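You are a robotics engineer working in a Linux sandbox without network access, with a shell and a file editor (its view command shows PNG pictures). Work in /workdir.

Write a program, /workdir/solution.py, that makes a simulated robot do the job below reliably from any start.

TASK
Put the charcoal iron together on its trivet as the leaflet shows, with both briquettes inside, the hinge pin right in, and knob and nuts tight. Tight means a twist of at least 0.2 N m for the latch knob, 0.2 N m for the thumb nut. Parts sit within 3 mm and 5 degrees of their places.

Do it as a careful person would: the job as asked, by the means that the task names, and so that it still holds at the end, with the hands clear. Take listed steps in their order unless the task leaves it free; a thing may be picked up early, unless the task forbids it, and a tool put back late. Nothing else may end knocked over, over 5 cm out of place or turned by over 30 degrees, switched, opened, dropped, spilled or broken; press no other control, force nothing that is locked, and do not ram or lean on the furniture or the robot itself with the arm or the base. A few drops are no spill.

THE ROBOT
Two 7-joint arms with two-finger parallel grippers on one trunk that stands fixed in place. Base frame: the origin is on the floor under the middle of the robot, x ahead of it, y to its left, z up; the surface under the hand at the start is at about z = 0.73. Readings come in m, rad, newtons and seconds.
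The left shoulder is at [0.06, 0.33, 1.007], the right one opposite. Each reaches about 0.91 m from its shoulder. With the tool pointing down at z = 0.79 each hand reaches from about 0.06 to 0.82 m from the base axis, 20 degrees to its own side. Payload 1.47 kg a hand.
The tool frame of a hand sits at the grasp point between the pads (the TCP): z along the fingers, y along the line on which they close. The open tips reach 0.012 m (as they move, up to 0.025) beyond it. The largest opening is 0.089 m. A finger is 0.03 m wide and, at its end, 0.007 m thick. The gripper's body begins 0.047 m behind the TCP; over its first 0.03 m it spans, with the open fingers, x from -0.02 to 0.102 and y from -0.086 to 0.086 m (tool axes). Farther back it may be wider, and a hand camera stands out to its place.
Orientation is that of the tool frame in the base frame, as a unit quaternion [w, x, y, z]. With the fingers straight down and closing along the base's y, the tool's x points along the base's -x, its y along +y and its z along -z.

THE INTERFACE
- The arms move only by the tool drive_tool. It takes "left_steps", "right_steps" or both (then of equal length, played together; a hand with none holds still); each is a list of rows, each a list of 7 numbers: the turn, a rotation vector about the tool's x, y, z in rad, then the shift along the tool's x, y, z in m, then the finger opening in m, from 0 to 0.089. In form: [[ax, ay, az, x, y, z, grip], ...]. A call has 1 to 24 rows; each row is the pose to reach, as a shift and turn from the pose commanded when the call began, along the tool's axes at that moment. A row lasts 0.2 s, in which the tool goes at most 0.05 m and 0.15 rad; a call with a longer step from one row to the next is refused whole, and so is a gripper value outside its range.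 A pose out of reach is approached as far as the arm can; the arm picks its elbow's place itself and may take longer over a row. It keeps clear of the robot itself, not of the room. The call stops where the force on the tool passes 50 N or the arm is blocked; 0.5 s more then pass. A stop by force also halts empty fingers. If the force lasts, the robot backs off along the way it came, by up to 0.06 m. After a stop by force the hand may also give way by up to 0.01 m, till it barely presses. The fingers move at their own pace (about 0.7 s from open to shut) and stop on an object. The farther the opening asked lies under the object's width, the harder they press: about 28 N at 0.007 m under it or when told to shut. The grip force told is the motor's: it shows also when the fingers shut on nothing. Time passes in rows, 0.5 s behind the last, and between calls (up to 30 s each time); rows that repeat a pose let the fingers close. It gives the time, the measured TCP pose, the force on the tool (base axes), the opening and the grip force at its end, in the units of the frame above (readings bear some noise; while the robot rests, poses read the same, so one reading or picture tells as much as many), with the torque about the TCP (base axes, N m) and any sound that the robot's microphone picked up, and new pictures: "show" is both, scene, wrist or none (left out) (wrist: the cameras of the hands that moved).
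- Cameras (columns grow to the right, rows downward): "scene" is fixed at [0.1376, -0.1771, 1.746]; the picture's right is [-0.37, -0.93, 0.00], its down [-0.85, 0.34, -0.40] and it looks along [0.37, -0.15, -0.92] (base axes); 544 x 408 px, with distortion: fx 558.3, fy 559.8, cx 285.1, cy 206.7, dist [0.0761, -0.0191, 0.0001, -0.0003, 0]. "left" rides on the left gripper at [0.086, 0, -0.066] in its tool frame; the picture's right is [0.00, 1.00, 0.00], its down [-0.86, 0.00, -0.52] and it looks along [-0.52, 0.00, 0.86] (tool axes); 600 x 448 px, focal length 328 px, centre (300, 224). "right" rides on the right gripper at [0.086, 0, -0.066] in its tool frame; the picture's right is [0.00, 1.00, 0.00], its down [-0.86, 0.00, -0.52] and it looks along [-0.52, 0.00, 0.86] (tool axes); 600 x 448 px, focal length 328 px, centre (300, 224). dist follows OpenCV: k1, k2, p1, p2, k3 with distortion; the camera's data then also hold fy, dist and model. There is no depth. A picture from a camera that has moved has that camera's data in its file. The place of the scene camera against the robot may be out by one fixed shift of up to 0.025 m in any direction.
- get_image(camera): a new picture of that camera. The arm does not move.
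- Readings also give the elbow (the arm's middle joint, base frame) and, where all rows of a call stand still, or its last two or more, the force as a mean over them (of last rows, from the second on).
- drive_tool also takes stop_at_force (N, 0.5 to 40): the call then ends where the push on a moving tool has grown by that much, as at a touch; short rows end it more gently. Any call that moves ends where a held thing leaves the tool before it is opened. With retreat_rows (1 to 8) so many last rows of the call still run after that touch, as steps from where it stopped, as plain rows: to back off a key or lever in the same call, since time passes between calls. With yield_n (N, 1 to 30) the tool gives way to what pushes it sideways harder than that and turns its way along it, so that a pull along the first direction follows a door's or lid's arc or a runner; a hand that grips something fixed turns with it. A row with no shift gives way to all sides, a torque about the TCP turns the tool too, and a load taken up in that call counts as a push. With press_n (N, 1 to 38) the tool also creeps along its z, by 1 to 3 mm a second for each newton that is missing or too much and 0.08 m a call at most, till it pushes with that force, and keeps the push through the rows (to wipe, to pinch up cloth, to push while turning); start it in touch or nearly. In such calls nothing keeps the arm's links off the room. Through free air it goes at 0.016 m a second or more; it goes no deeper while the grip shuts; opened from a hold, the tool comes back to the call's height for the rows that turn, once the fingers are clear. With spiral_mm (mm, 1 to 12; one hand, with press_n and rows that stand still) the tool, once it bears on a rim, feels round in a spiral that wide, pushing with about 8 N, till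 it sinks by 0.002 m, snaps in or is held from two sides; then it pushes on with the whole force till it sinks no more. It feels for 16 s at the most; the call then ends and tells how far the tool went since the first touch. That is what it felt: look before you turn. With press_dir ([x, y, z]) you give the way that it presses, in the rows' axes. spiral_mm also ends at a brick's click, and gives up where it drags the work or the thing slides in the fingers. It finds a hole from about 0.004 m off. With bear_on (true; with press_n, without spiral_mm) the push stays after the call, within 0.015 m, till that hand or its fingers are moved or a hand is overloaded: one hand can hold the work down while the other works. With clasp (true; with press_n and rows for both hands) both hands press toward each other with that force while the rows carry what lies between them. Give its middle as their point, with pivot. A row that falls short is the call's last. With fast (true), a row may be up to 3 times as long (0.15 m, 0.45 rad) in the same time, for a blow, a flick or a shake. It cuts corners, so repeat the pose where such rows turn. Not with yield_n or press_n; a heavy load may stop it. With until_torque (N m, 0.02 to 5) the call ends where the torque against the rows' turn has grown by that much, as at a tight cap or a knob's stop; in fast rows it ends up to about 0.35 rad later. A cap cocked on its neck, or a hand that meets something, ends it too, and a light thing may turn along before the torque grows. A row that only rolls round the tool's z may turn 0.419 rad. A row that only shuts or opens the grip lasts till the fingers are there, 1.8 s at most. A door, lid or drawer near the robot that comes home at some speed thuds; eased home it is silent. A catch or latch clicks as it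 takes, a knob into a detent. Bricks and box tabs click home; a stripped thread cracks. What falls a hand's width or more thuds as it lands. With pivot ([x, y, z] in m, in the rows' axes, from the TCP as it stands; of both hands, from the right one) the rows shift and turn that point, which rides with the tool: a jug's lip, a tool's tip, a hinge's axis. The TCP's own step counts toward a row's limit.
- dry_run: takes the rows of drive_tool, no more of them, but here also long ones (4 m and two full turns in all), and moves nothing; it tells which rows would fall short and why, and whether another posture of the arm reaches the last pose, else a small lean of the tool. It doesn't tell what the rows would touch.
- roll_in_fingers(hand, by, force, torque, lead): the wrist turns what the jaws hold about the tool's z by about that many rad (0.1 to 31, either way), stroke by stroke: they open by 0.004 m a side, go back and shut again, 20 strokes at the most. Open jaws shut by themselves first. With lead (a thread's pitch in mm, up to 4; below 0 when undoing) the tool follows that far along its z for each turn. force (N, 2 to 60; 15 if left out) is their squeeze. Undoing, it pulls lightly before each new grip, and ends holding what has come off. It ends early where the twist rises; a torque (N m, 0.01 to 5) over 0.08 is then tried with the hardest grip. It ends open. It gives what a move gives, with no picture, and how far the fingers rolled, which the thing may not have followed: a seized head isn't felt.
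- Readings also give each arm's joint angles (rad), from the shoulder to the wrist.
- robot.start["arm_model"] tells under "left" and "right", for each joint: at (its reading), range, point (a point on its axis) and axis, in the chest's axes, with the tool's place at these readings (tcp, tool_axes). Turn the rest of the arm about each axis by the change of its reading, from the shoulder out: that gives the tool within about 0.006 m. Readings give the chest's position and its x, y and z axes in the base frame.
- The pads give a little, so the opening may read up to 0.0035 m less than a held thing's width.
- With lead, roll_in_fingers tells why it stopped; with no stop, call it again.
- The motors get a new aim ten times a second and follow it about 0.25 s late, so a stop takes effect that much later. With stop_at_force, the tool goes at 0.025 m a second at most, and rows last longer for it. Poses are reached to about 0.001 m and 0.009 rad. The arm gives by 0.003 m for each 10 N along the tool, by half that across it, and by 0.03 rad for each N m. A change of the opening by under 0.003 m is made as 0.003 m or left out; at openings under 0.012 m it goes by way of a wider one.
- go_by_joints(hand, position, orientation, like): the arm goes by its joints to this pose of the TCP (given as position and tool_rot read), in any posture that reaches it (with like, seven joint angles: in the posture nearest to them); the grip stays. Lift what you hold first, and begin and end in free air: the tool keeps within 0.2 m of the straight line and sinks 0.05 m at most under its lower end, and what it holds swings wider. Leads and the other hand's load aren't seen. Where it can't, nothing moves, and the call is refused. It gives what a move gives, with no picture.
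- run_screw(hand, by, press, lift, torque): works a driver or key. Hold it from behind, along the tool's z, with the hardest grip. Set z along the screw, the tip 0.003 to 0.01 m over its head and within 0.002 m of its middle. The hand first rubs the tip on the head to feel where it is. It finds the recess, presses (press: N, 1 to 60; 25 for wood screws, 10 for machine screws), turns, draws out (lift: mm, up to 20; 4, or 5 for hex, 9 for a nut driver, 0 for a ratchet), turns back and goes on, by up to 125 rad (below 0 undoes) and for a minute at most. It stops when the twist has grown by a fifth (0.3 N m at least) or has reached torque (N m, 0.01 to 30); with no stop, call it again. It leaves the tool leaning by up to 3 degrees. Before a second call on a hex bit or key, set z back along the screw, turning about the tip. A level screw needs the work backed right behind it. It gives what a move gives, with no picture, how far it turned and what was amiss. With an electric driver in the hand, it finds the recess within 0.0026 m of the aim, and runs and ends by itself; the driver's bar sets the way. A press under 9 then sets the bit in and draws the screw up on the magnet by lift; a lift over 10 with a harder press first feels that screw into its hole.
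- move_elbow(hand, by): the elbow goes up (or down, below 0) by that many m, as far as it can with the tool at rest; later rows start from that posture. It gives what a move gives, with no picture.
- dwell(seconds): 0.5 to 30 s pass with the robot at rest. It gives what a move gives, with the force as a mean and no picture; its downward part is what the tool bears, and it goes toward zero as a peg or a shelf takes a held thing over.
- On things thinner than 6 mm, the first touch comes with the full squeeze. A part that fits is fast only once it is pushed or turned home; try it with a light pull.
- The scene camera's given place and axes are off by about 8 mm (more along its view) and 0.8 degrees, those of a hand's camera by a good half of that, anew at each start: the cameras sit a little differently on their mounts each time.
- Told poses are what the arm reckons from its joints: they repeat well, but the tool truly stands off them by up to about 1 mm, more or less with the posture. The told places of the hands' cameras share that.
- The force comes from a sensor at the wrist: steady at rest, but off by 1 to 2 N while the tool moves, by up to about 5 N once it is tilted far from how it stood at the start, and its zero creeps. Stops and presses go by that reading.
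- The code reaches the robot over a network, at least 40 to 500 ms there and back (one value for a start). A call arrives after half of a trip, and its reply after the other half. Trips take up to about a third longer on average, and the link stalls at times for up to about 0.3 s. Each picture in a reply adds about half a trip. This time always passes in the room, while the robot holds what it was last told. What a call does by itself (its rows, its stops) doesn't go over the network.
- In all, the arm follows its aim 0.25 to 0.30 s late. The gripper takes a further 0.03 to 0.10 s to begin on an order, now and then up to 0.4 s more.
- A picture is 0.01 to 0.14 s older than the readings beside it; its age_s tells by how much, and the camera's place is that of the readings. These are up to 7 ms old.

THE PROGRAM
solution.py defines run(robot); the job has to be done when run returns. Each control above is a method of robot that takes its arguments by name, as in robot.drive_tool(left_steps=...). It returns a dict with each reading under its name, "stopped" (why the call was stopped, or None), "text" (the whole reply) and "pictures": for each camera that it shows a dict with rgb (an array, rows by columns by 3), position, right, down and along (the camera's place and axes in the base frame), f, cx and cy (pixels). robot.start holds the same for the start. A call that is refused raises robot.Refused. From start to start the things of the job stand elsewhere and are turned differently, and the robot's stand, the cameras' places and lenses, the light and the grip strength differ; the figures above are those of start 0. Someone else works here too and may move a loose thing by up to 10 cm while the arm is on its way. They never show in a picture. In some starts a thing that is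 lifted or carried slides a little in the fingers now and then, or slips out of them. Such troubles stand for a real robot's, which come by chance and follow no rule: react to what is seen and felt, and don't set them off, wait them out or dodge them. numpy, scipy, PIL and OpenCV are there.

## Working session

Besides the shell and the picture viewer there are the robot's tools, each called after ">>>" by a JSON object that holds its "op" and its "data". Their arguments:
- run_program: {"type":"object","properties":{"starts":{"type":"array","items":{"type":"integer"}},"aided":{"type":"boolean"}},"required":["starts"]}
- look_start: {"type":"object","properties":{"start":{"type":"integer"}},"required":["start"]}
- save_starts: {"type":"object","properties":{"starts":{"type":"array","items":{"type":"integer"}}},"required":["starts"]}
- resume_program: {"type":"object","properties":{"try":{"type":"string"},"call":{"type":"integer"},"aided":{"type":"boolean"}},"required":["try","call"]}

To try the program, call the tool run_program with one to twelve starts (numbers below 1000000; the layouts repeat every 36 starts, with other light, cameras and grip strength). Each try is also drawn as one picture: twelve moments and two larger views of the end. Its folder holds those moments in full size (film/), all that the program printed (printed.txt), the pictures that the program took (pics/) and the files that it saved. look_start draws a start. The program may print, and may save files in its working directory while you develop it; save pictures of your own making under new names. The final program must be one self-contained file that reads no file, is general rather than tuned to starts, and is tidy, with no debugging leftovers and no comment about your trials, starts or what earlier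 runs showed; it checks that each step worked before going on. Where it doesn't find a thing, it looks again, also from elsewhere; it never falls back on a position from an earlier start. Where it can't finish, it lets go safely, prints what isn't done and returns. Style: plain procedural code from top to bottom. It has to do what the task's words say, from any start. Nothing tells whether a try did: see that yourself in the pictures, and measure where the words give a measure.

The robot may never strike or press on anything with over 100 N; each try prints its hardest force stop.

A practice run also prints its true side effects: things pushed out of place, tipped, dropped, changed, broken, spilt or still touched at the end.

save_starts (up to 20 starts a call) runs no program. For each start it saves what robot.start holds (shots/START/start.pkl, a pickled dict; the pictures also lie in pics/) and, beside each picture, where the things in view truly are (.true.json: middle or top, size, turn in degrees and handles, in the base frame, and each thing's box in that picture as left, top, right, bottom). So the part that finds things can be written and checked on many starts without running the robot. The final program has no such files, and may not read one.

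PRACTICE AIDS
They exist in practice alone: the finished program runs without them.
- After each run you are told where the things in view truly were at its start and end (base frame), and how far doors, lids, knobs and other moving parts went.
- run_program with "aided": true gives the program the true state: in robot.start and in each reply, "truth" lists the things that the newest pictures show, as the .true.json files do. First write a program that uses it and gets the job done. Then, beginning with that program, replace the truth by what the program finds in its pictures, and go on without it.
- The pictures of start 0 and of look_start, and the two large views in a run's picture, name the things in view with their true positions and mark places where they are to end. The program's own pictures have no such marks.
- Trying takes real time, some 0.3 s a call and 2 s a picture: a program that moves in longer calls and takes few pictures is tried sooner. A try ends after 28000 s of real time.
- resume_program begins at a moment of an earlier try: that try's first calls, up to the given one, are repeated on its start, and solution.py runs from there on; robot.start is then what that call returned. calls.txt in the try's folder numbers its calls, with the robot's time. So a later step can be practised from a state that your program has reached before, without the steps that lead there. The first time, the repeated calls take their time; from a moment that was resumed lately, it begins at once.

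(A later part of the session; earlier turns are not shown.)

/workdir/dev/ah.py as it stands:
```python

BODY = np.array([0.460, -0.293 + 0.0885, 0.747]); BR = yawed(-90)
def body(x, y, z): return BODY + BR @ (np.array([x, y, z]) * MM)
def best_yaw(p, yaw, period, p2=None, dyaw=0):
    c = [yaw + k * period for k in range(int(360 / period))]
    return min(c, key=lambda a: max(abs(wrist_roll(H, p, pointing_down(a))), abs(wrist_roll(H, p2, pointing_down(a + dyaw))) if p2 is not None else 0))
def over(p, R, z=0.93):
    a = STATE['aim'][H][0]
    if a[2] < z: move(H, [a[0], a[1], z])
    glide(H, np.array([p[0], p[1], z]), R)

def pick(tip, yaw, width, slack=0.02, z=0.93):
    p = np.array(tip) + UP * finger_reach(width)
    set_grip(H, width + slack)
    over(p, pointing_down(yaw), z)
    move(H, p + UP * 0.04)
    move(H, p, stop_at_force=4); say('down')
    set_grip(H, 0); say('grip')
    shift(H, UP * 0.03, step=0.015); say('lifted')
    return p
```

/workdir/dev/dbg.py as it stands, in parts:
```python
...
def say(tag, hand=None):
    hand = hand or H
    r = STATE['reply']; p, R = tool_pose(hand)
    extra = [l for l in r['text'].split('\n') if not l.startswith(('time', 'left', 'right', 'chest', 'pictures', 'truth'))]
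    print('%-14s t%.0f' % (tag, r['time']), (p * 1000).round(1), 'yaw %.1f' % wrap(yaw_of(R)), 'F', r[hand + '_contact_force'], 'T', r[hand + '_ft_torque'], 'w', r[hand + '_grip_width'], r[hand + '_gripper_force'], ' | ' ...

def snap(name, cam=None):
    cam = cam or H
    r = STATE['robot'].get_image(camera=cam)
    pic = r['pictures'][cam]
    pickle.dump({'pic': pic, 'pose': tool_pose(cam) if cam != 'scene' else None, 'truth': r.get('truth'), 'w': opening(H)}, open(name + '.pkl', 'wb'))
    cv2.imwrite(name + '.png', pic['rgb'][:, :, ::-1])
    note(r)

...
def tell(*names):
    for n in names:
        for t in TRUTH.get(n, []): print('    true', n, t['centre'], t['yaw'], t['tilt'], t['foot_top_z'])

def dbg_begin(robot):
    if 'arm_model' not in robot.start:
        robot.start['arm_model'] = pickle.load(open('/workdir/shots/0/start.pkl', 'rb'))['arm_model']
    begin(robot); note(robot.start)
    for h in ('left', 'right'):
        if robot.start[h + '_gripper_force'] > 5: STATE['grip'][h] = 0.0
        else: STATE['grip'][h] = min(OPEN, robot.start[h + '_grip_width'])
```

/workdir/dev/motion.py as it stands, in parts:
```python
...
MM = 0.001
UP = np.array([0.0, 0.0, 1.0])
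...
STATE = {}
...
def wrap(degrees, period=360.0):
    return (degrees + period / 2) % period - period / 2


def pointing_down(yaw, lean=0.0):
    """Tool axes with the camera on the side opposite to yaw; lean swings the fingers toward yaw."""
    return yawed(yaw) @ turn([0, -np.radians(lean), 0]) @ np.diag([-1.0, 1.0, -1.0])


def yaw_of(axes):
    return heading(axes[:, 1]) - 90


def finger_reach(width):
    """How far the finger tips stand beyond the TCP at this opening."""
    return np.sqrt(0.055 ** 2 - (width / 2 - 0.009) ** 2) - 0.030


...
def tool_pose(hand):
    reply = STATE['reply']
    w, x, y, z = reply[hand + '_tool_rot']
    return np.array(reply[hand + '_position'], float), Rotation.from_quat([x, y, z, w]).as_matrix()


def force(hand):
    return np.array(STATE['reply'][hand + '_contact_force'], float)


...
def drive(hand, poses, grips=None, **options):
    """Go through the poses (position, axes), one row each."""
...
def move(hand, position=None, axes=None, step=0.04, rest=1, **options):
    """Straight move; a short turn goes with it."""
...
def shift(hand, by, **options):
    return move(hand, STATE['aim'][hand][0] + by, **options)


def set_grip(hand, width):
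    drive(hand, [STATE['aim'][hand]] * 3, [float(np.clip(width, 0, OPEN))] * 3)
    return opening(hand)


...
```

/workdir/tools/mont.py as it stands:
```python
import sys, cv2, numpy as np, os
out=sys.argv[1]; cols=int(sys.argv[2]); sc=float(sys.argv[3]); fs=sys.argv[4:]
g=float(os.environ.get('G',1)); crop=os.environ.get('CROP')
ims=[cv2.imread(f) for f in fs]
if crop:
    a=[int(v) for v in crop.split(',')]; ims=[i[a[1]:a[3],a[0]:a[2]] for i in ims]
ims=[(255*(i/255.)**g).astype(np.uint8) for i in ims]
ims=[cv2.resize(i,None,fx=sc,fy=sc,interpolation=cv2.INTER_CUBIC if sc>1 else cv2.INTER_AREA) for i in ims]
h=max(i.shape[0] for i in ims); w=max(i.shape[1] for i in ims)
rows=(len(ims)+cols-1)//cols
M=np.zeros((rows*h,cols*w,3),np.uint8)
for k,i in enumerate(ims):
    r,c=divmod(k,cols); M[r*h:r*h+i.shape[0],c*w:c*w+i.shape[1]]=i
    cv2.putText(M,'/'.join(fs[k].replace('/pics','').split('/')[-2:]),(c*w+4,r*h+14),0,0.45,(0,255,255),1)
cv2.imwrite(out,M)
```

```bash
cd /workdir; d=$(ls -d runs/* | tail -1); echo $d; cat $d/printed.txt; tail -3 $d/calls.txt; cd $d;  G=0.6 python3 ../../tools/mont.py ../../tmp/m.png 2 1 l3.png p_held.png p_before.png p_in.png
```

```text
runs/010_start0
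spiral         t114 [ 459.9 -279.7  859.2] yaw -90.4 F [0.0, 0.8, -5.0] T [0.1, 0.05, 0.02] w 0.0121 27.4 the right tool went since the first touch: [-0.0013, 0.0008, -0.0088] | stopped in row 3 (right hand): it sank and bears again, or is held from two sides; the commanded pose is now the measured one
    true iron lid [0.46, -0.291, 0.875] -90.0 6 [0.811, 0.939]
    true charcoal iron body [0.46, -0.293, 0.791] -90.0 0 [0.747, 0.836]
press          t117 [ 460.8 -280.1  859.1] yaw -90.2 F [-3.7, -0.2, 2.7] T [-0.08, 0.15, 0.02] w 0.0121 27.2 
    true iron lid [0.461, -0.291, 0.875] -90.0 6 [0.811, 0.938]
    true charcoal iron body [0.46, -0.293, 0.791] -90.0 0 [0.747, 0.836]
open           t120 [ 460.5 -280.2  859. ] yaw -90.4 F [0.2, -0.1, 0.0] T [0.0, 0.03, 0.0] w 0.0297 0.0 
    true iron lid [0.461, -0.291, 0.875] -90.0 6 [0.811, 0.938]
    true charcoal iron body [0.46, -0.293, 0.791] -90.0 0 [0.747, 0.836]
down           t132 [ 456.4 -569.9  765.8] yaw -179.8 F [0.0, -0.1, -0.5] T [0.01, -0.01, 0.0] w 0.0367 0.0 
grip           t134 [ 456.4 -569.9  765.8] yaw -179.8 F [-0.2, -0.1, -0.3] T [-0.01, -0.03, -0.01] w 0.018 27.7 
lifted         t135 [ 456.5 -569.7  795.7] yaw -179.8 F [0.0, 0.0, -0.8] T [0.01, 0.02, -0.01] w 0.018 27.7 
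    true hinge pin [0.488, -0.57, 0.776] -90.0 90 [0.768, 0.784]
before         t142 [ 366.4 -193.9  843.5] yaw -179.9 F [0.1, -0.1, -0.8] T [0.01, 0.03, 0.0] w 0.018 27.8 
    true hinge pin [0.398, -0.194, 0.823] -90.0 90 [0.815, 0.831]
    true iron lid [0.461, -0.291, 0.875] -90.0 6 [0.811, 0.938]
in             t144 [ 384.8 -193.9  842.7] yaw 180.0 F [-0.3, 1.4, -1.0] T [0.05, 0.06, 0.08] w 0.018 28.0 stopped in row 1 (right hand): the force on the tool changed by as much as was asked; the commanded pose now lies on the row's line, as far along as the tool got
    true hinge pin [0.416, -0.194, 0.823] -90.0 90 [0.815, 0.831]
    true iron lid [0.461, -0.291, 0.875] -91.0 6 [0.811, 0.938]
81 142.2 s get_image
82 144.1 s drive_tool
83 144.3 s get_image
```

View /workdir/tmp/m.png

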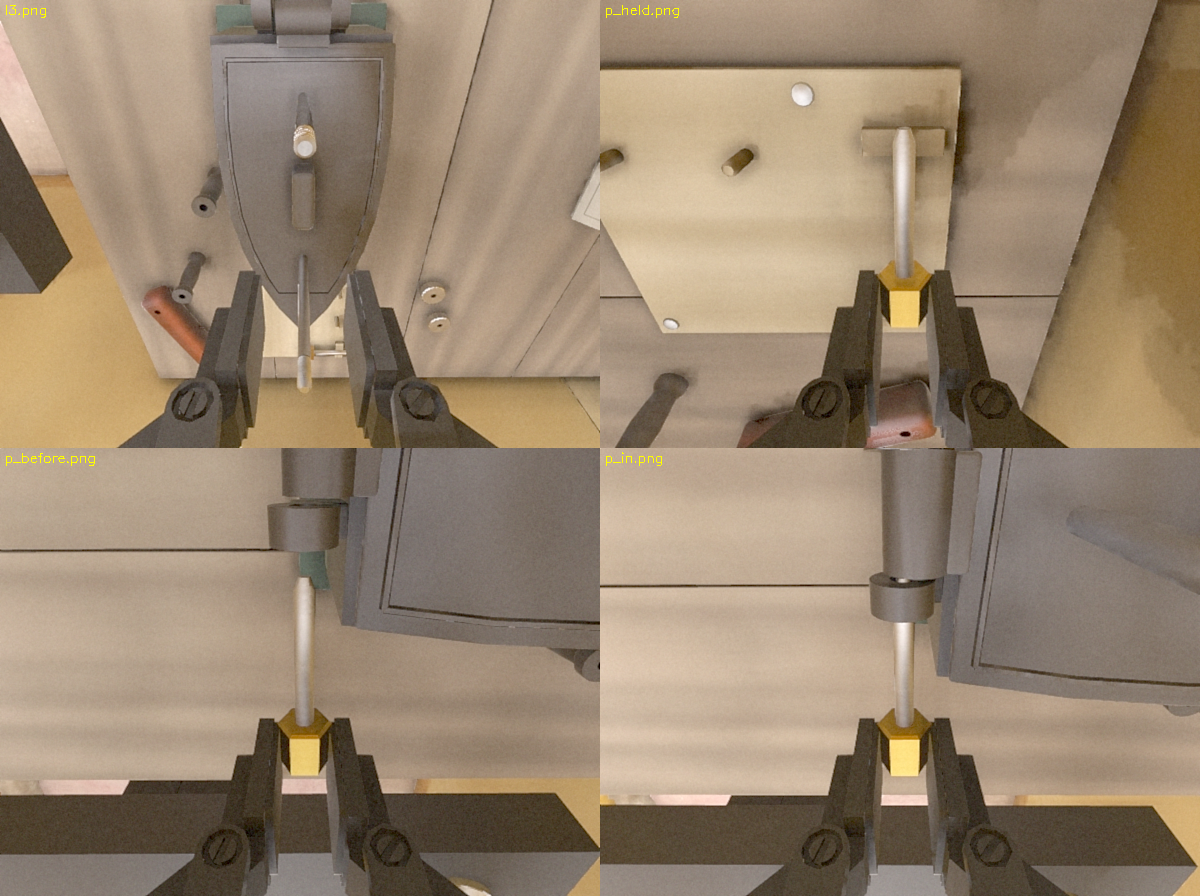

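```bash
cd /workdir; cat > dev/a3.py <<'E'
def run(robot):
    dbg_begin(robot)
    p = body(76, 0, 72.5 - 5 + 14) + UP * finger_reach(0.012)
    R = STATE['aim'][H][1]
    f0 = force(H); t0 = np.array(STATE['reply']['right_ft_torque'])
    top = p + UP * 0.019
    for d in [(0, 0), (0, -1), (0, 1), (0, 2), (1, 1), (-1, 1), (0, 0.5), (0, 1.5), (1, 0), (-1, 0), (0.5, 1), (-0.5, 1), (0, 3), (1, 2), (-1, 2), (2, 1), (-2, 1)]:
        o = np.array([*d, 0]) * MM
        move(H, top + o, R)
        a = tool_pose(H)
        move(H, top + o - UP * 0.007, R, step=0.0004, rest=2, stop_at_force=1.2)
        b, Rb = tool_pose(H)
        print(d, ((a[0] - p) * 1000).round(1), ((b - p) * 1000).round(1), 'yaw %.2f' % wrap(yaw_of(Rb) + 90), (force(H) - f0).round(1), (STATE['reply']['right_ft_torque'] - t0).round(2), bool(STATE['reply']['stopped']))
        shift(H, UP * 0.005)
    snap('l1'); tell('iron lid', 'charcoal iron body')
E
cat dev/motion.py dev/dbg.py dev/ah.py dev/a3.py > solution.py
```

```text
(no output)
```

>>> {"op": "resume_program", "data": {"try": "runs/009_start0", "call": 60, "aided": true}}

```text
start 0: the program ran to its end; ended at 209 s after 52 calls; force stops 0; side effects: ci lid is still touched; picture: runs/011_start0/film.png
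truly, at the start (base frame, m): fire grate middle [0.538, -0.069, 0.754], turned 160.0 degrees; charcoal briquette middle [0.38, -0.081, 0.748], turned -132.0 degrees; charcoal briquette middle [0.334, -0.291, 0.748], turned 91.0 degrees; iron lid middle [0.591, -0.316, 0.783], turned 87.0 degrees; hinge pin middle [0.488, -0.57, 0.746], turned -90.0 degrees; handle pillar middle [0.383, -0.324, 0.758], turned 15.0 degrees; handle pillar middle [0.345, -0.422, 0.758], turned 32.0 degrees; wooden handle middle [0.314, -0.525, 0.743], turned 111.0 degrees; latch knob middle [0.579, -0.607, 0.745], turned -10.0 degrees; thumb nut middle [0.607, -0.468, 0.737], turned 101.0 degrees; thumb nut middle [0.625, -0.519, 0.737], turned 146.0 degrees; charcoal iron body middle [0.46, -0.293, 0.791], turned -90.0 degrees; pressure screw middle [0.505, 0.065, 0.767], turned -90.0 degrees; wing nut middle [0.435, 0.095, 0.749], turned -90.0 degrees; spacer tube middle [0.58, 0.05, 0.764], turned -90.0 degrees; crank middle [0.322, 0.13, 0.741], turned 0.0 degrees
truly, at the end (base frame, m): fire grate middle [0.461, -0.286, 0.783], turned -90.0 degrees; charcoal briquette middle [0.461, -0.238, 0.788], turned 150.0 degrees; charcoal briquette middle [0.461, -0.32, 0.788], turned 30.0 degrees; iron lid middle [0.458, -0.292, 0.887], turned -91.0 degrees; hinge pin middle [0.488, -0.57, 0.746], turned -90.0 degrees; handle pillar middle [0.383, -0.324, 0.758], turned 15.0 degrees; handle pillar middle [0.345, -0.422, 0.758], turned 32.0 degrees; wooden handle middle [0.314, -0.525, 0.743], turned 111.0 degrees; latch knob middle [0.579, -0.607, 0.745], turned -10.0 degrees; thumb nut middle [0.607, -0.468, 0.737], turned 101.0 degrees; thumb nut middle [0.625, -0.519, 0.737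], turned 146.0 degrees; charcoal iron body middle [0.46, -0.293, 0.791], turned -90.0 degrees; lower roller middle [0.404, 0.426, 0.759], turned -180.0 degrees; wing nut middle [0.435, 0.18, 0.749], turned -90.0 degrees; pressure screw middle [0.505, 0.065, 0.767], turned -90.0 degrees; spacer tube middle [0.58, 0.05, 0.764], turned -90.0 degrees
(0, 0) [ 0.2 -0.2 18.8] [ 0.4 -0.5 15.1] yaw -0.16 [0.2 0.1 0.7] [-0.02  0.04  0.  ] True
(0, -1) [ 0.  -0.7 19.2] [-0.5 -1.  14.9] yaw -0.16 [0.2 0.1 0.8] [-0.03  0.03  0.01] True
(0, 1) [-0.3  1.3 18.5] [ 0.4  0.7 13.7] yaw -0.16 [-0.1  0.1  0.2] [-0.01  0.    0.  ] True
(0, 2) [-0.7  2.1 18.7] [-0.6  1.9 11.9] yaw -0.32 [ 0.  -0.1  0.4] [0.01 0.   0.01] False
(1, 1) [ 1.5  1.  19. ] [ 1.   0.8 14.9] yaw -0.32 [-0.2 -0.2  0.6] [ 0.01 -0.03  0.  ] True
(-1, 1) [-1.   1.4 18.4] [-1.   1.5 12.4] yaw 0.00 [0.4 0.1 0. ] [-0.01 -0.01 -0.02] False
(0, 0.5) [ 0.   0.6 18.7] [-0.1  0.9 13.8] yaw 0.08 [0.1 0.4 0.4] [-0.01  0.    0.  ] True
(0, 1.5) [ 0.1  1.6 18.9] [ 0.4  1.4 15.2] yaw -0.40 [ 0.  -0.3  0.3] [0.05 0.   0.  ] True
(1, 0) [ 0.8 -0.6 18.9] [ 1.1  0.3 15. ] yaw -0.00 [-0.4  0.2  0.2] [ 0.   -0.02 -0.02] True
(-1, 0) [-1.4 -0.1 19. ] [-1.4 -0.2 14.7] yaw 0.08 [-0.1 -0.2  0.3] [ 0.02 -0.01  0.  ] True
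(0.5, 1) [ 0.3  0.9 18.6] [ 0.9  0.4 14.7] yaw -0.49 [-0.2  0.1  0.5] [-0.02 -0.02  0.  ] True
(-0.5, 1) [-0.1  1.5 18.4] [-0.7  1.  11.7] yaw 0.08 [0.2 0.3 0.1] [ 0.01 -0.08  0.02] False
(0, 3) [-0.1  3.2 18.9] [-0.3  3.2 13.8] yaw 0.00 [-0.3 -0.1  0.6] [-0.05 -0.04  0.  ] True
(1, 2) [ 1.4  1.5 18.9] [ 1.7  2.4 14.5] yaw -0.49 [-0.2 -0.3  0.6] [ 0.02 -0.03 -0.01] True
(-1, 2) [-1.7  1.8 19.1] [-1.   2.3 14.9] yaw -0.00 [0.  0.1 0.7] [ 0.01 -0.01  0.01] True
(2, 1) [ 2.   0.6 19.2] [ 1.9 -0.2 14.8] yaw 0.00 [-0.4 -0.1  1.8] [-0.03  0.    0.  ] True
(-2, 1) [-1.8  0.8 18.8] [-1.8  1.1 14.3] yaw -0.49 [0.  0.2 0.6] [-0.05 -0.05 -0.02] True
    true iron lid [0.458, -0.292, 0.887] -91.0 1 [0.833, 0.941]
    true charcoal iron body [0.46, -0.293, 0.791] -90.0 0 [0.747, 0.836]
```

```bash
cd /workdir
cat >> dev/ah.py <<'E'
def still(n=3, **kw):
    return drive(H, [STATE['aim'][H]] * n, **kw)
def probe(contact, R, way=-UP, depth=0.004, f=1.2, tries=20, pitch=0.5):
    u = np.cross(way, [0.3, 0.5, 0.8]); u /= np.linalg.norm(u); v = np.cross(way, u)
    for k in range(tries):
        o = pitch * MM * np.sqrt(k) * (np.cos(2.4 * k) * u + np.sin(2.4 * k) * v)
        move(H, contact + o - way * 0.0025, R)
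        t0 = np.array(STATE['reply']['right_ft_torque'])
        r = move(H, contact + o + way * depth, R, step=0.0004, rest=1, stop_at_force=f)
        b = tool_pose(H)[0] - contact
        print('  probe', k, (b * 1000).round(1), force(H), (STATE['reply']['right_ft_torque'] - t0).round(2), bool(r['stopped']))
        if b @ way > depth - 0.001: return True
        shift(H, -way * 0.003)
    return False
E
cat > dev/a4.py <<'E'
def run(robot):
    dbg_begin(robot)
    p = body(76, 0, 72.5 - 5 + 14) + UP * finger_reach(0.012) + [-0.0005, 0.0015, 0]
    R = pointing_down(-90)
    probe(p + UP * 0.0155, R)
    for k in range(3):
        shift(H, UP * (p[2] - 0.003 - tool_pose(H)[0][2]), step=0.0008, stop_at_force=2 + 2 * k); say('lower')
    snap('l1'); tell('iron lid', 'charcoal iron body')
    set_grip(H, 0.03); say('open')
    shift(H, UP * 0.09); snap('l3'); tell('iron lid', 'charcoal iron body')
    head = np.array([0.488 - 0.0235, -0.570, 0.7405])
    R = pointing_down(180)
    pick(head + [-0.012, 0, 0], 180, 0.017, z=0.97); snap('p_held'); tell('hinge pin')
    tipoff = np.array([0.0325 + 0.0235 + 0.012, 0, 0.0055 - finger_reach(0.017)])
    hole = body(-10, -23, 76.5)
    over(hole - tipoff - [0.006, 0, 0], R, 0.97)
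    move(H, hole - tipoff - [0.006, 0, 0]); say('before'); snap('p_before'); tell('hinge pin', 'iron lid')
    for k in range(1, 8):
        move(H, hole - tipoff + [0.004 * k, 0, 0], step=0.001, stop_at_force=5); say('in')
    snap('p_in'); tell('hinge pin', 'iron lid', 'charcoal iron body')
    set_grip(H, 0.021); say('open'); shift(H, [-0.02, 0, 0]); set_grip(H, 0); say('shut'); snap('p_free'); tell('hinge pin')
    z = hole[2] - 0.005 + finger_reach(0)
    move(H, [hole[0] - 0.018 - 0.015 - 0.022, hole[1] + 0.001, z])
    for k in range(12):
        shift(H, [0.002, 0, 0], step=0.0007, stop_at_force=6); say('push')
    snap('p_home'); tell('hinge pin', 'iron lid', 'charcoal iron body')
E
cat dev/motion.py dev/dbg.py dev/ah.py dev/a4.py > solution.py
```

```text
(no output)
```

>>> {"op": "resume_program", "data": {"try": "runs/009_start0", "call": 60, "aided": true}}

```text
start 0: the program ran to its end; ended at 184 s after 47 calls; force stops 0; side effects: ci pin is still touched; picture: runs/012_start0/film.png
truly, at the start (base frame, m): fire grate middle [0.538, -0.069, 0.754], turned 160.0 degrees; charcoal briquette middle [0.38, -0.081, 0.748], turned -132.0 degrees; charcoal briquette middle [0.334, -0.291, 0.748], turned 91.0 degrees; iron lid middle [0.591, -0.316, 0.783], turned 87.0 degrees; hinge pin middle [0.488, -0.57, 0.746], turned -90.0 degrees; handle pillar middle [0.383, -0.324, 0.758], turned 15.0 degrees; handle pillar middle [0.345, -0.422, 0.758], turned 32.0 degrees; wooden handle middle [0.314, -0.525, 0.743], turned 111.0 degrees; latch knob middle [0.579, -0.607, 0.745], turned -10.0 degrees; thumb nut middle [0.607, -0.468, 0.737], turned 101.0 degrees; thumb nut middle [0.625, -0.519, 0.737], turned 146.0 degrees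; charcoal iron body middle [0.46, -0.293, 0.791], turned -90.0 degrees; pressure screw middle [0.505, 0.065, 0.767], turned -90.0 degrees; wing nut middle [0.435, 0.095, 0.749], turned -90.0 degrees; spacer tube middle [0.58, 0.05, 0.764], turned -90.0 degrees; crank middle [0.322, 0.13, 0.741], turned 0.0 degrees
truly, at the end (base frame, m): iron lid middle [0.459, -0.293, 0.866], turned -90.0 degrees; hinge pin middle [0.453, -0.194, 0.822], turned -90.0 degrees; handle pillar middle [0.345, -0.422, 0.758], turned 32.0 degrees; wooden handle middle [0.314, -0.525, 0.743], turned 111.0 degrees; latch knob middle [0.579, -0.607, 0.745], turned -10.0 degrees; thumb nut middle [0.607, -0.468, 0.737], turned 101.0 degrees; thumb nut middle [0.625, -0.519, 0.737], turned 146.0 degrees; charcoal iron body middle [0.46, -0.293, 0.791], turned -90.0 degrees; pressure screw middle [0.505, 0.065, 0.767], turned -90.0 degrees; upper roller middle [0.324, 0.44, 0.759], turned -180.0 degrees; wing nut middle [0.435, 0.095, 0.749], turned -90.0 degrees; lower roller middle [0.404, 0.426, 0.759], turned -180.0 degrees; spacer tube middle [0.58, 0.05, 0.764], turned -90.0 degrees; crank middle [0.322, 0.13, 0.741], turned 0.0 degrees; spacer tube middle [0.58, 0.1, 0.764], turned -90.0 degrees; wing nut middle [0.435, 0.18, 0.749], turned -90.0 degrees
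     t152 [ 381.  -194.3  843.7] yaw -179.9 F [-0.1, 0.5, -0.6] T [-0.04, -0.01, 0.01] w 0.0176 28.0 
in             t154 [ 385.2 -194.3  843.2] yaw -179.9 F [-0.1, 0.4, -0.4] T [0.06, -0.01, 0.05] w 0.0176 27.8 
in             t155 [ 389.6 -194.1  843.3] yaw -179.9 F [0.0, 0.3, -1.2] T [0.07, -0.01, 0.03] w 0.0176 27.9 
in             t157 [ 392.6 -194.1  843.2] yaw -179.9 F [-1.0, 0.4, -1.2] T [0.03, 0.0, 0.01] w 0.0176 27.9 
in             t159 [ 395.7 -194.2  842.7] yaw -179.8 F [-2.3, 1.4, -2.7] T [0.04, 0.05, 0.04] w 0.0176 27.9 
    true hinge pin [0.431, -0.194, 0.823] -89.0 88 [0.812, 0.834]
    true iron lid [0.459, -0.293, 0.866] -90.0 0 [0.813, 0.919]
    true charcoal iron body [0.46, -0.293, 0.791] -90.0 0 [0.747, 0.836]
open           t161 [ 396.7 -194.7  843.7] yaw 179.7 F [-0.2, -0.1, -0.3] T [0.01, -0.04, 0.0] w 0.0209 0.0 
shut           t164 [ 376.8 -195.1  843.8] yaw 179.7 F [0.2, 0.0, -0.3] T [0.0, 0.04, 0.0] w 0.0 21.7 
    true hinge pin [0.432, -0.194, 0.822] -93.0 93 [0.808, 0.835]
push           t167 [ 384.4 -193.4  843. ] yaw 179.7 F [0.1, 0.0, -0.4] T [-0.01, 0.02, -0.01] w 0.0 23.4 
push           t168 [ 386.3 -193.2  842.6] yaw 179.7 F [0.0, -0.1, -0.4] T [0.01, 0.0, 0.0] w 0.0 22.0 
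push           t170 [ 388.5 -192.8  842.8] yaw 179.7 F [-0.3, 0.0, -0.7] T [-0.01, -0.04, 0.0] w 0.0 22.4 
push           t171 [ 390.3 -193.9  842.5] yaw 179.7 F [-0.1, -0.1, -0.3] T [0.01, -0.02, -0.01] w 0.0 22.8 
push           t173 [ 392.4 -193.8  842.8] yaw 179.7 F [-0.2, -0.3, -0.3] T [0.03, 0.0, 0.0] w 0.0 22.7 
push           t174 [ 394.6 -193.8  842.9] yaw 179.7 F [-0.4, -0.1, -0.3] T [0.0, -0.02, 0.0] w 0.0 22.5 
push           t176 [ 396.2 -193.3  842.5] yaw 179.7 F [0.0, -0.2, -0.1] T [0.02, 0.0, 0.0] w 0.0 22.5 
push           t177 [ 398.5 -193.   842.8] yaw 179.7 F [-0.2, 0.0, -0.5] T [0.0, -0.03, 0.0] w 0.0 22.2 
push           t179 [ 400.5 -193.7  842.9] yaw 179.7 F [-0.3, -0.1, -0.3] T [0.01, -0.05, 0.0] w 0.0 22.3 
push           t180 [ 402.8 -193.8  843. ] yaw 179.7 F [-0.2, 0.2, -0.2] T [-0.03, -0.03, 0.0] w 0.0 22.5 
push           t182 [ 404.  -193.   842.9] yaw 179.7 F [-0.3, 0.2, -0.3] T [-0.03, -0.05, 0.0] w 0.0 22.5 
push           t183 [ 405.  -193.5  842.7] yaw 179.7 F [-3.2, -0.5, 0.5] T [-0.02, -0.02, 0.0] w 0.0 21.8 
    true hinge pin [0.453, -0.194, 0.822] -90.0 90 [0.81, 0.834]
    true iron lid [0.459, -0.293, 0.866] -90.0 0 [0.813, 0.919]
    true charcoal iron body [0.46, -0.293, 0.791] -90.0 0 [0.747, 0.836]
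```

```bash
cd /workdir; d=$(ls -d runs/* | tail -1); echo $d; cut -c1-150 $d/printed.txt; tail -3 $d/calls.txt; cd $d;  G=0.6 python3 ../../tools/mont.py ../../tmp/m.png 2 1 l3.png p_in.png p_free.png p_home.png
```

```text
runs/012_start0
  probe 0 [ 0.3 -0.4 -4.2] [ 0.1  0.  -6.3] [-0.02 -0.01  0.01] False
lower          t116 [ 459.6 -279.6  851.4] yaw -90.2 F [0.0, 0.2, -5.8] T [-0.01, -0.02, 0.01] w 0.0121 27.6 stopped in row 19 (right hand): the force
lower          t118 [ 459.8 -279.6  851.3] yaw -90.3 F [-0.4, 0.2, -3.7] T [-0.14, -0.04, -0.06] w 0.0121 28.4 
lower          t119 [ 459.7 -279.6  851.3] yaw -90.2 F [-0.7, -0.2, -0.6] T [0.12, 0.03, 0.05] w 0.0121 28.0 
    true iron lid [0.46, -0.293, 0.866] -90.0 0 [0.813, 0.919]
    true charcoal iron body [0.46, -0.293, 0.791] -90.0 0 [0.747, 0.836]
open           t122 [ 459.3 -279.4  851.3] yaw -90.2 F [-0.1, -0.2, -0.2] T [0.03, -0.02, 0.0] w 0.0297 0.0 
    true iron lid [0.459, -0.293, 0.866] -90.0 0 [0.813, 0.919]
    true charcoal iron body [0.46, -0.293, 0.791] -90.0 0 [0.747, 0.836]
down           t134 [ 452.4 -569.6  765.3] yaw -180.0 F [0.0, 0.0, -0.1] T [-0.01, 0.0, 0.0] w 0.0367 0.1 
grip           t136 [ 452.4 -569.7  765.4] yaw -180.0 F [0.0, -0.1, -0.1] T [-0.02, 0.0, -0.01] w 0.018 27.9 
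lifted         t137 [ 452.5 -569.6  795.5] yaw -180.0 F [0.0, -0.1, -0.7] T [0.01, 0.01, -0.01] w 0.0176 27.6 
    true hinge pin [0.488, -0.57, 0.775] -90.0 88 [0.765, 0.785]
before         t144 [ 363.5 -194.6  842.3] yaw -179.9 F [-0.1, -0.3, -0.7] T [0.04, -0.02, 0.0] w 0.0176 28.4 
    true hinge pin [0.399, -0.195, 0.822] -89.0 87 [0.811, 0.833]
    true iron lid [0.459, -0.293, 0.866] -90.0 0 [0.813, 0.919]
in             t147 [ 369.9 -195.1  841.8] yaw -180.0 F [-0.7, -0.1, -0.6] T [0.0, 0.0, -0.01] w 0.0176 28.1 stopped in row 10 (right hand): the force
in             t150 [ 376.8 -193.9  843.5] yaw -179.9 F [-0.3, 0.1, -0.9] T [-0.02, -0.03, 0.0] w 0.0176 27.9 
in             t152 [ 381.  -194.3  843.7] yaw -179.9 F [-0.1, 0.5, -0.6] T [-0.04, -0.01, 0.01] w 0.0176 28.0 
in             t154 [ 385.2 -194.3  843.2] yaw -179.9 F [-0.1, 0.4, -0.4] T [0.06, -0.01, 0.05] w 0.0176 27.8 
in             t155 [ 389.6 -194.1  843.3] yaw -179.9 F [0.0, 0.3, -1.2] T [0.07, -0.01, 0.03] w 0.0176 27.9 
in             t157 [ 392.6 -194.1  843.2] yaw -179.9 F [-1.0, 0.4, -1.2] T [0.03, 0.0, 0.01] w 0.0176 27.9 
in             t159 [ 395.7 -194.2  842.7] yaw -179.8 F [-2.3, 1.4, -2.7] T [0.04, 0.05, 0.04] w 0.0176 27.9 
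    true hinge pin [0.431, -0.194, 0.823] -89.0 88 [0.812, 0.834]
    true iron lid [0.459, -0.293, 0.866] -90.0 0 [0.813, 0.919]
    true charcoal iron body [0.46, -0.293, 0.791] -90.0 0 [0.747, 0.836]
open           t161 [ 396.7 -194.7  843.7] yaw 179.7 F [-0.2, -0.1, -0.3] T [0.01, -0.04, 0.0] w 0.0209 0.0 
shut           t164 [ 376.8 -195.1  843.8] yaw 179.7 F [0.2, 0.0, -0.3] T [0.0, 0.04, 0.0] w 0.0 21.7 
    true hinge pin [0.432, -0.194, 0.822] -93.0 93 [0.808, 0.835]
push           t167 [ 384.4 -193.4  843. ] yaw 179.7 F [0.1, 0.0, -0.4] T [-0.01, 0.02, -0.01] w 0.0 23.4 
push           t168 [ 386.3 -193.2  842.6] yaw 179.7 F [0.0, -0.1, -0.4] T [0.01, 0.0, 0.0] w 0.0 22.0 
push           t170 [ 388.5 -192.8  842.8] yaw 179.7 F [-0.3, 0.0, -0.7] T [-0.01, -0.04, 0.0] w 0.0 22.4 
push           t171 [ 390.3 -193.9  842.5] yaw 179.7 F [-0.1, -0.1, -0.3] T [0.01, -0.02, -0.01] w 0.0 22.8 
push           t173 [ 392.4 -193.8  842.8] yaw 179.7 F [-0.2, -0.3, -0.3] T [0.03, 0.0, 0.0] w 0.0 22.7 
push           t174 [ 394.6 -193.8  842.9] yaw 179.7 F [-0.4, -0.1, -0.3] T [0.0, -0.02, 0.0] w 0.0 22.5 
push           t176 [ 396.2 -193.3  842.5] yaw 179.7 F [0.0, -0.2, -0.1] T [0.02, 0.0, 0.0] w 0.0 22.5 
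push           t177 [ 398.5 -193.   842.8] yaw 179.7 F [-0.2, 0.0, -0.5] T [0.0, -0.03, 0.0] w 0.0 22.2 
push           t179 [ 400.5 -193.7  842.9] yaw 179.7 F [-0.3, -0.1, -0.3] T [0.01, -0.05, 0.0] w 0.0 22.3 
push           t180 [ 402.8 -193.8  843. ] yaw 179.7 F [-0.2, 0.2, -0.2] T [-0.03, -0.03, 0.0] w 0.0 22.5 
push           t182 [ 404.  -193.   842.9] yaw 179.7 F [-0.3, 0.2, -0.3] T [-0.03, -0.05, 0.0] w 0.0 22.5 
push           t183 [ 405.  -193.5  842.7] yaw 179.7 F [-3.2, -0.5, 0.5] T [-0.02, -0.02, 0.0] w 0.0 21.8 
    true hinge pin [0.453, -0.194, 0.822] -90.0 90 [0.81, 0.834]
    true iron lid [0.459, -0.293, 0.866] -90.0 0 [0.813, 0.919]
    true charcoal iron body [0.46, -0.293, 0.791] -90.0 0 [0.747, 0.836]
105 181.9 s drive_tool
106 183.4 s drive_tool
107 183.6 s get_image
```

View /workdir/tmp/m.png

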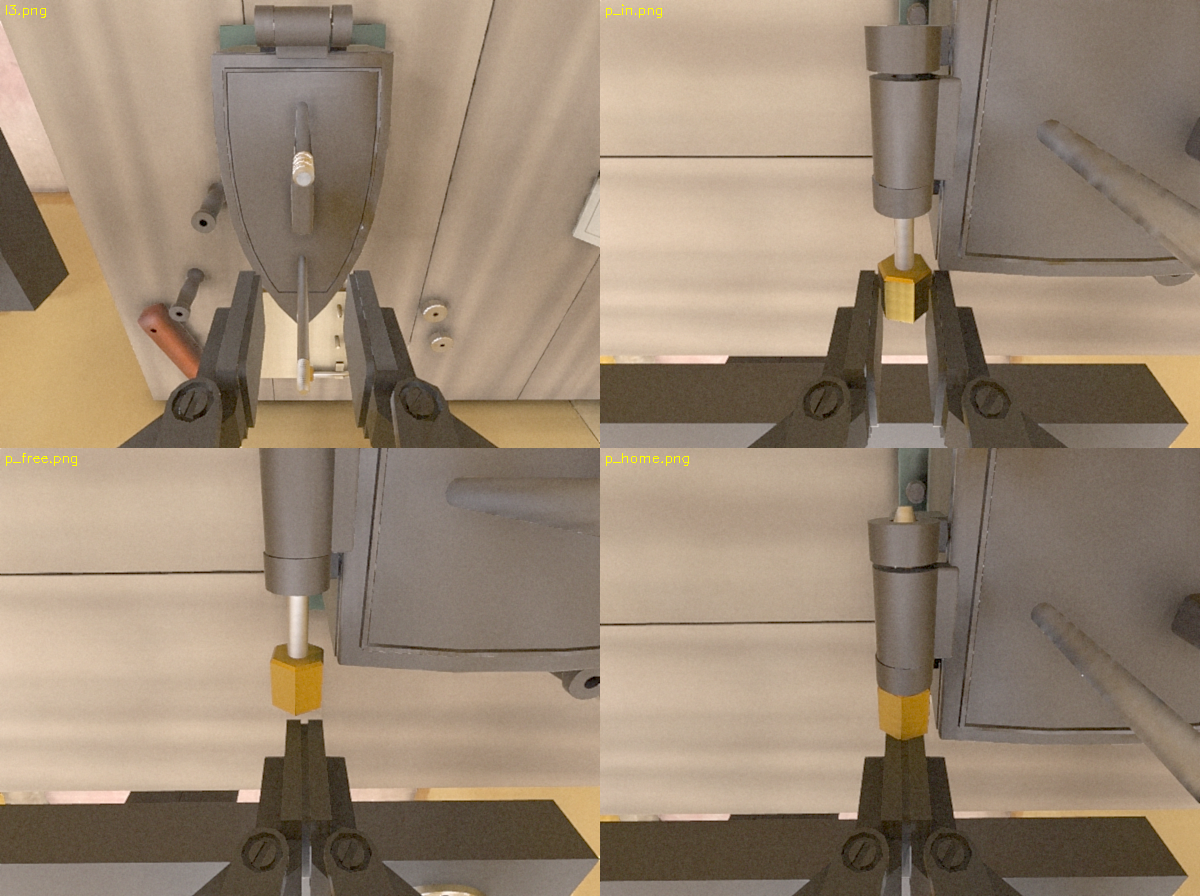

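```bash
cd /workdir
cat > dev/a5.py <<'E'
def run(robot):
    dbg_begin(robot)
    shift(H, [0.004, 0, 0], step=0.0005, stop_at_force=7); say('push')
    snap('p_home'); tell('hinge pin', 'iron lid', 'charcoal iron body')
    shift(H, [-0.02, 0, 0])
    k = np.array([0.579, -0.607, 0.7345])
    over(k, pointing_down(110), 0.97)
    set_grip(H, 0.045); move(H, k + UP * 0.06); snap('k_see')
    pick(k, 110, 0.024, z=0.85); snap('k_held'); tell('latch knob')
    R = pointing_down(90)
    seat = body(172, 0, 77) + UP * (0.0045 + finger_reach(0.024)) + [0, 0.0005, 0]
    over(seat, R, 0.97)
    move(H, seat + UP * 0.02); snap('k_over'); tell('latch knob', 'charcoal iron body')
    move(H, seat, step=0.0007, stop_at_force=3); say('touch'); print(seat); snap('k_touch'); tell('latch knob')
    still(3, press_n=8, spiral_mm=3); say('spiral'); snap('k_sp'); tell('latch knob'); snap('k_scene', 'scene')
E
cat dev/motion.py dev/dbg.py dev/ah.py dev/a5.py > solution.py
```

```text
(no output)
```

>>> {"op": "resume_program", "data": {"try": "runs/012_start0", "call": 106, "aided": true}}

```text
start 0: the program ran to its end; ended at 234 s after 24 calls; force stops 3, the hardest at 63 N; side effects: ci body is still touched; picture: runs/013_start0/film.png
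truly, at the start (base frame, m): fire grate middle [0.538, -0.069, 0.754], turned 160.0 degrees; charcoal briquette middle [0.38, -0.081, 0.748], turned -132.0 degrees; charcoal briquette middle [0.334, -0.291, 0.748], turned 91.0 degrees; iron lid middle [0.591, -0.316, 0.783], turned 87.0 degrees; hinge pin middle [0.488, -0.57, 0.746], turned -90.0 degrees; handle pillar middle [0.383, -0.324, 0.758], turned 15.0 degrees; handle pillar middle [0.345, -0.422, 0.758], turned 32.0 degrees; wooden handle middle [0.314, -0.525, 0.743], turned 111.0 degrees; latch knob middle [0.579, -0.607, 0.745], turned -10.0 degrees; thumb nut middle [0.607, -0.468, 0.737], turned 101.0 degrees; thumb nut middle [0.625, -0.519, 0.737], turned 146.0 degrees; charcoal iron body middle [0.46, -0.293, 0.791], turned -90.0 degrees; pressure screw middle [0.505, 0.065, 0.767], turned -90.0 degrees; wing nut middle [0.435, 0.095, 0.749], turned -90.0 degrees; spacer tube middle [0.58, 0.05, 0.764], turned -90.0 degrees; crank middle [0.322, 0.13, 0.741], turned 0.0 degrees
truly, at the end (base frame, m): iron lid middle [0.46, -0.293, 0.866], turned -91.0 degrees; hinge pin middle [0.454, -0.194, 0.822], turned -91.0 degrees; handle pillar middle [0.383, -0.324, 0.758], turned 15.0 degrees; handle pillar middle [0.345, -0.422, 0.758], turned 32.0 degrees; latch knob middle [0.579, -0.607, 0.745], turned -10.0 degrees; thumb nut middle [0.607, -0.468, 0.737], turned 101.0 degrees; charcoal iron body middle [0.461, -0.293, 0.791], turned -91.0 degrees; upper roller middle [0.324, 0.44, 0.759], turned -180.0 degrees; lower roller middle [0.404, 0.426, 0.759], turned -180.0 degrees; wing nut middle [0.435, 0.18, 0.749], turned -90.0 degrees; thick washer middle [0.515, 0.195, 0.749], turned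 -90.0 degrees; crank middle [0.322, 0.13, 0.741], turned 0.0 degrees; leaflet middle [0.809, -0.156, 0.863], turned -87.0 degrees; coil spring middle [0.58, 0.2, 0.753], turned -90.0 degrees; thick washer middle [0.515, 0.135, 0.749], turned -90.0 degrees; wing nut middle [0.435, 0.095, 0.749], turned -90.0 degrees
push           t186 [ 406.7 -193.   842.5] yaw -180.0 F [-2.1, 0.1, 0.5] T [0.01, 0.01, -0.01] w 0.0 22.4 stopped in row 6 (right hand): the force on the tool changed by as much as was asked; the commanded pose now lies on the row's line, as far along as the tool got
    true hinge pin [0.454, -0.194, 0.822] -91.0 90 [0.813, 0.831]
    true iron lid [0.46, -0.293, 0.866] -91.0 0 [0.813, 0.919]
    true charcoal iron body [0.461, -0.293, 0.791] -91.0 0 [0.747, 0.836]
down           t201 [ 593.8 -574.9  853.1] yaw 115.4 F [-1.0, 1.8, 0.0] T [-0.21, -0.09, -0.03] w 0.0449 0.1 stops so far: 3, the hardest at 63 N | stopped in row 1 (right hand): the force on the tool changed by as much as was asked; the commanded pose now lies on the row's line, as far along as the tool got
grip           t203 [ 594.3 -574.2  853.9] yaw 115.6 F [-0.6, 3.0, 0.4] T [-0.36, -0.05, -0.01] w 0.0 20.6 stops so far: 3, the hardest at 63 N
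lifted         t204 [ 593.9 -574.5  882.1] yaw 115.2 F [-0.4, 3.5, -1.7] T [-0.21, 0.03, 0.04] w 0.0 20.8 stops so far: 3, the hardest at 63 N
    true latch knob [0.579, -0.607, 0.745] -10.0 0 [0.73, 0.761]
    true latch knob [0.579, -0.607, 0.745] -10.0 0 [0.73, 0.761]
    true charcoal iron body [0.461, -0.293, 0.791] -91.0 0 [0.747, 0.836]
touch          t215 [ 460.4 -376.2  860.5] yaw 89.8 F [-0.4, 0.3, 0.2] T [-0.04, -0.03, 0.0] w 0.0 20.8 stops so far: 3, the hardest at 63 N | stopped in row 22 (right hand): the force on the tool changed by as much as was asked; the commanded pose now lies on the row's line, as far along as the tool got
[ 0.46       -0.376       0.85341812]
    true latch knob [0.579, -0.607, 0.745] -10.0 0 [0.73, 0.761]
spiral         t233 [ 464.  -373.7  860.6] yaw 89.7 F [-4.3, 0.9, 8.2] T [-0.05, 0.09, -0.01] w 0.0 20.4 the right tool went since the first touch: [0.003, 0.0026, 0.0001] | stops so far: 3, the hardest at 63 N
    true latch knob [0.579, -0.607, 0.745] -10.0 0 [0.73, 0.761]
```

```bash
cd /workdir; d=$(ls -d runs/* | tail -1); echo $d; tail -5 $d/calls.txt; cd $d;  G=0.6 python3 ../../tools/mont.py ../../tmp/m.png 2 1 k_see.png k_held.png k_over.png k_sp.png
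```

```text
runs/013_start0
126 215.4 s drive_tool
127 215.6 s get_image
128 233.1 s drive_tool
129 233.3 s get_image
130 233.7 s get_image
```

View /workdir/tmp/m.png

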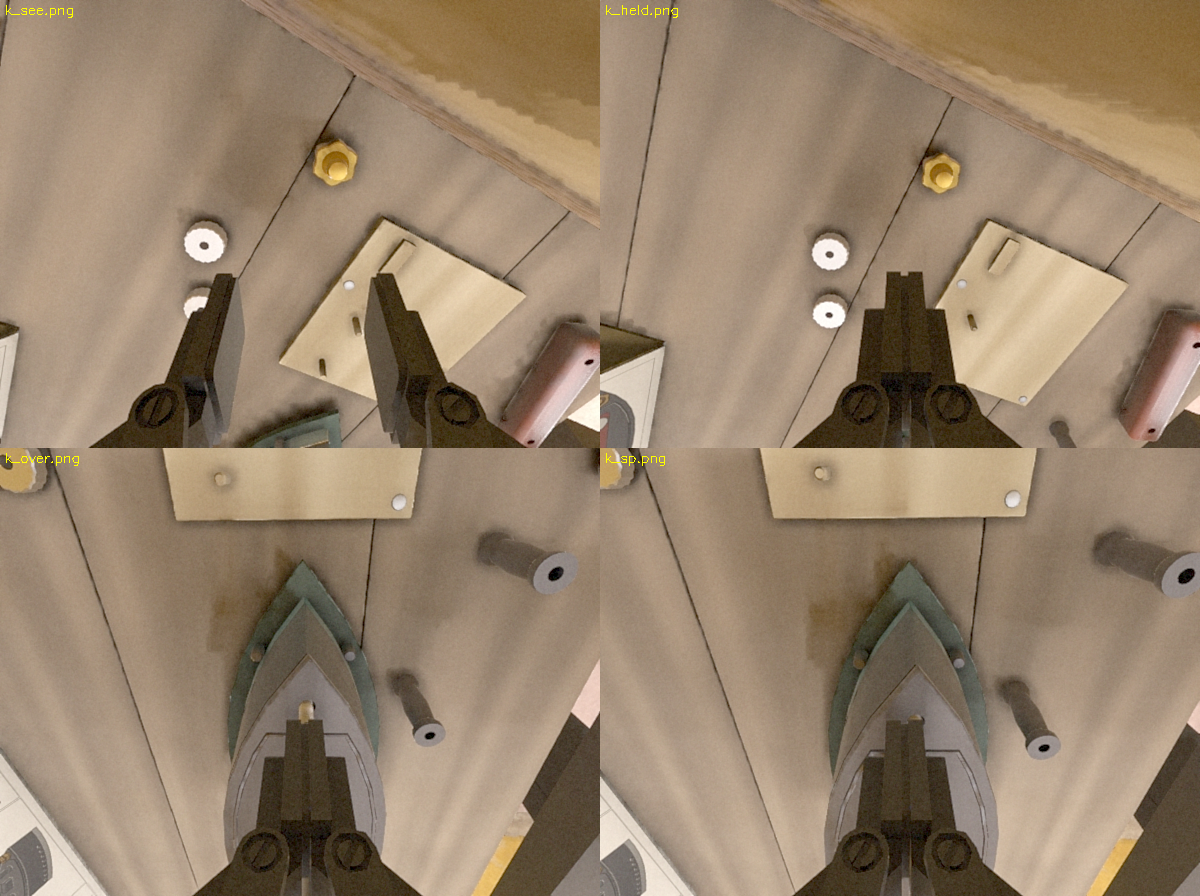

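```bash
cd /workdir
python3 - <<'E'
s=open('/workdir/dev/a5.py').read()
s=s.replace("pointing_down(110)","pointing_down(260)").replace("pick(k, 110","pick(k, 260").replace("    shift(H, [0.004, 0, 0], step=0.0005, stop_at_force=7); say('push')\n    snap('p_home'); tell('hinge pin', 'iron lid', 'charcoal iron body')\n","")
s=s.replace("move(H, k + UP * 0.06); snap","move(H, k + UP * 0.06, stop_at_force=5); snap")
open('/workdir/dev/a5.py','w').write(s)
E
cat dev/motion.py dev/dbg.py dev/ah.py dev/a5.py > solution.py
```

```text
(no output)
```

>>> {"op": "resume_program", "data": {"try": "runs/012_start0", "call": 106, "aided": true}}

```text
start 0: the program ran to its end; ended at 242 s after 23 calls; force stops 0; side effects: ci latch is still touched; picture: runs/014_start0/film.png
truly, at the start (base frame, m): fire grate middle [0.538, -0.069, 0.754], turned 160.0 degrees; charcoal briquette middle [0.38, -0.081, 0.748], turned -132.0 degrees; charcoal briquette middle [0.334, -0.291, 0.748], turned 91.0 degrees; iron lid middle [0.591, -0.316, 0.783], turned 87.0 degrees; hinge pin middle [0.488, -0.57, 0.746], turned -90.0 degrees; handle pillar middle [0.383, -0.324, 0.758], turned 15.0 degrees; handle pillar middle [0.345, -0.422, 0.758], turned 32.0 degrees; wooden handle middle [0.314, -0.525, 0.743], turned 111.0 degrees; latch knob middle [0.579, -0.607, 0.745], turned -10.0 degrees; thumb nut middle [0.607, -0.468, 0.737], turned 101.0 degrees; thumb nut middle [0.625, -0.519, 0.737], turned 146.0 degrees; charcoal iron body middle [0.46, -0.293, 0.791], turned -90.0 degrees; pressure screw middle [0.505, 0.065, 0.767], turned -90.0 degrees; wing nut middle [0.435, 0.095, 0.749], turned -90.0 degrees; spacer tube middle [0.58, 0.05, 0.764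], turned -90.0 degrees; crank middle [0.322, 0.13, 0.741], turned 0.0 degrees
truly, at the end (base frame, m): iron lid middle [0.461, -0.293, 0.866], turned -90.0 degrees; hinge pin middle [0.453, -0.194, 0.822], turned -90.0 degrees; handle pillar middle [0.383, -0.324, 0.758], turned 15.0 degrees; handle pillar middle [0.345, -0.422, 0.758], turned 32.0 degrees; latch knob middle [0.461, -0.376, 0.845], turned -180.0 degrees; thumb nut middle [0.607, -0.468, 0.737], turned 101.0 degrees; charcoal iron body middle [0.461, -0.293, 0.791], turned -90.0 degrees; upper roller middle [0.324, 0.44, 0.759], turned -180.0 degrees; lower roller middle [0.404, 0.426, 0.759], turned -180.0 degrees; wing nut middle [0.435, 0.18, 0.749], turned -90.0 degrees; thick washer middle [0.515, 0.195, 0.749], turned -90.0 degrees; crank middle [0.322, 0.13, 0.741], turned 0.0 degrees; coil spring middle [0.58, 0.2, 0.753], turned -90.0 degrees; thick washer middle [0.515, 0.135, 0.749], turned -90.0 degrees; wing nut middle [0.435, 0.095, 0.749], turned -90.0 degrees; leaflet middle [0.809, -0.156, 0.863], turned -87.0 degrees
down           t208 [ 579.3 -607.4  759.7] yaw -100.0 F [-0.2, 0.2, 0.0] T [-0.03, -0.02, 0.0] w 0.0451 0.0 
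grip           t210 [ 579.1 -607.2  759.6] yaw -100.0 F [-0.2, 0.4, -0.2] T [-0.05, 0.0, 0.0] w 0.0264 28.6 
lifted         t211 [ 578.5 -607.5  789.5] yaw -100.0 F [-0.3, 0.2, -0.8] T [-0.03, -0.04, -0.01] w 0.0264 27.4 
    true latch knob [0.578, -0.607, 0.776] -10.0 0 [0.76, 0.791]
    true latch knob [0.459, -0.377, 0.86] -180.0 1 [0.844, 0.876]
    true charcoal iron body [0.461, -0.293, 0.791] -91.0 0 [0.747, 0.836]
touch          t226 [ 459.9 -375.1  864.2] yaw 89.8 F [-0.1, 0.3, -0.8] T [-0.03, -0.01, 0.0] w 0.0264 27.9 stopped in row 17 (right hand): the force on the tool changed by as much as was asked; the commanded pose now lies on the row's line, as far along as the tool got
[ 0.46       -0.376       0.85341812]
    true latch knob [0.46, -0.376, 0.85] -180.0 1 [0.835, 0.866]
spiral         t242 [ 461.1 -374.4  856.2] yaw 89.8 F [-1.3, 1.0, 0.3] T [0.04, -0.04, 0.01] w 0.0264 27.4 the right tool went since the first touch: [0.0013, 0.0006, -0.0032] | stopped in row 3 (right hand): it sank and bears again, or is held from two sides; the commanded pose is now the measured one
    true latch knob [0.461, -0.376, 0.845] -180.0 0 [0.83, 0.861]
```

```bash
cd /workdir; d=$(ls -d runs/* | tail -1); echo $d; tail -7 $d/calls.txt; cd $d;  G=0.6 python3 ../../tools/mont.py ../../tmp/m.png 2 1 k_see.png k_held.png k_over.png k_sp.png
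```

```text
runs/014_start0
123 221.9 s drive_tool
124 222.2 s get_image
125 226.4 s drive_tool
126 226.6 s get_image
127 241.5 s drive_tool
128 241.7 s get_image
129 242.1 s get_image
```

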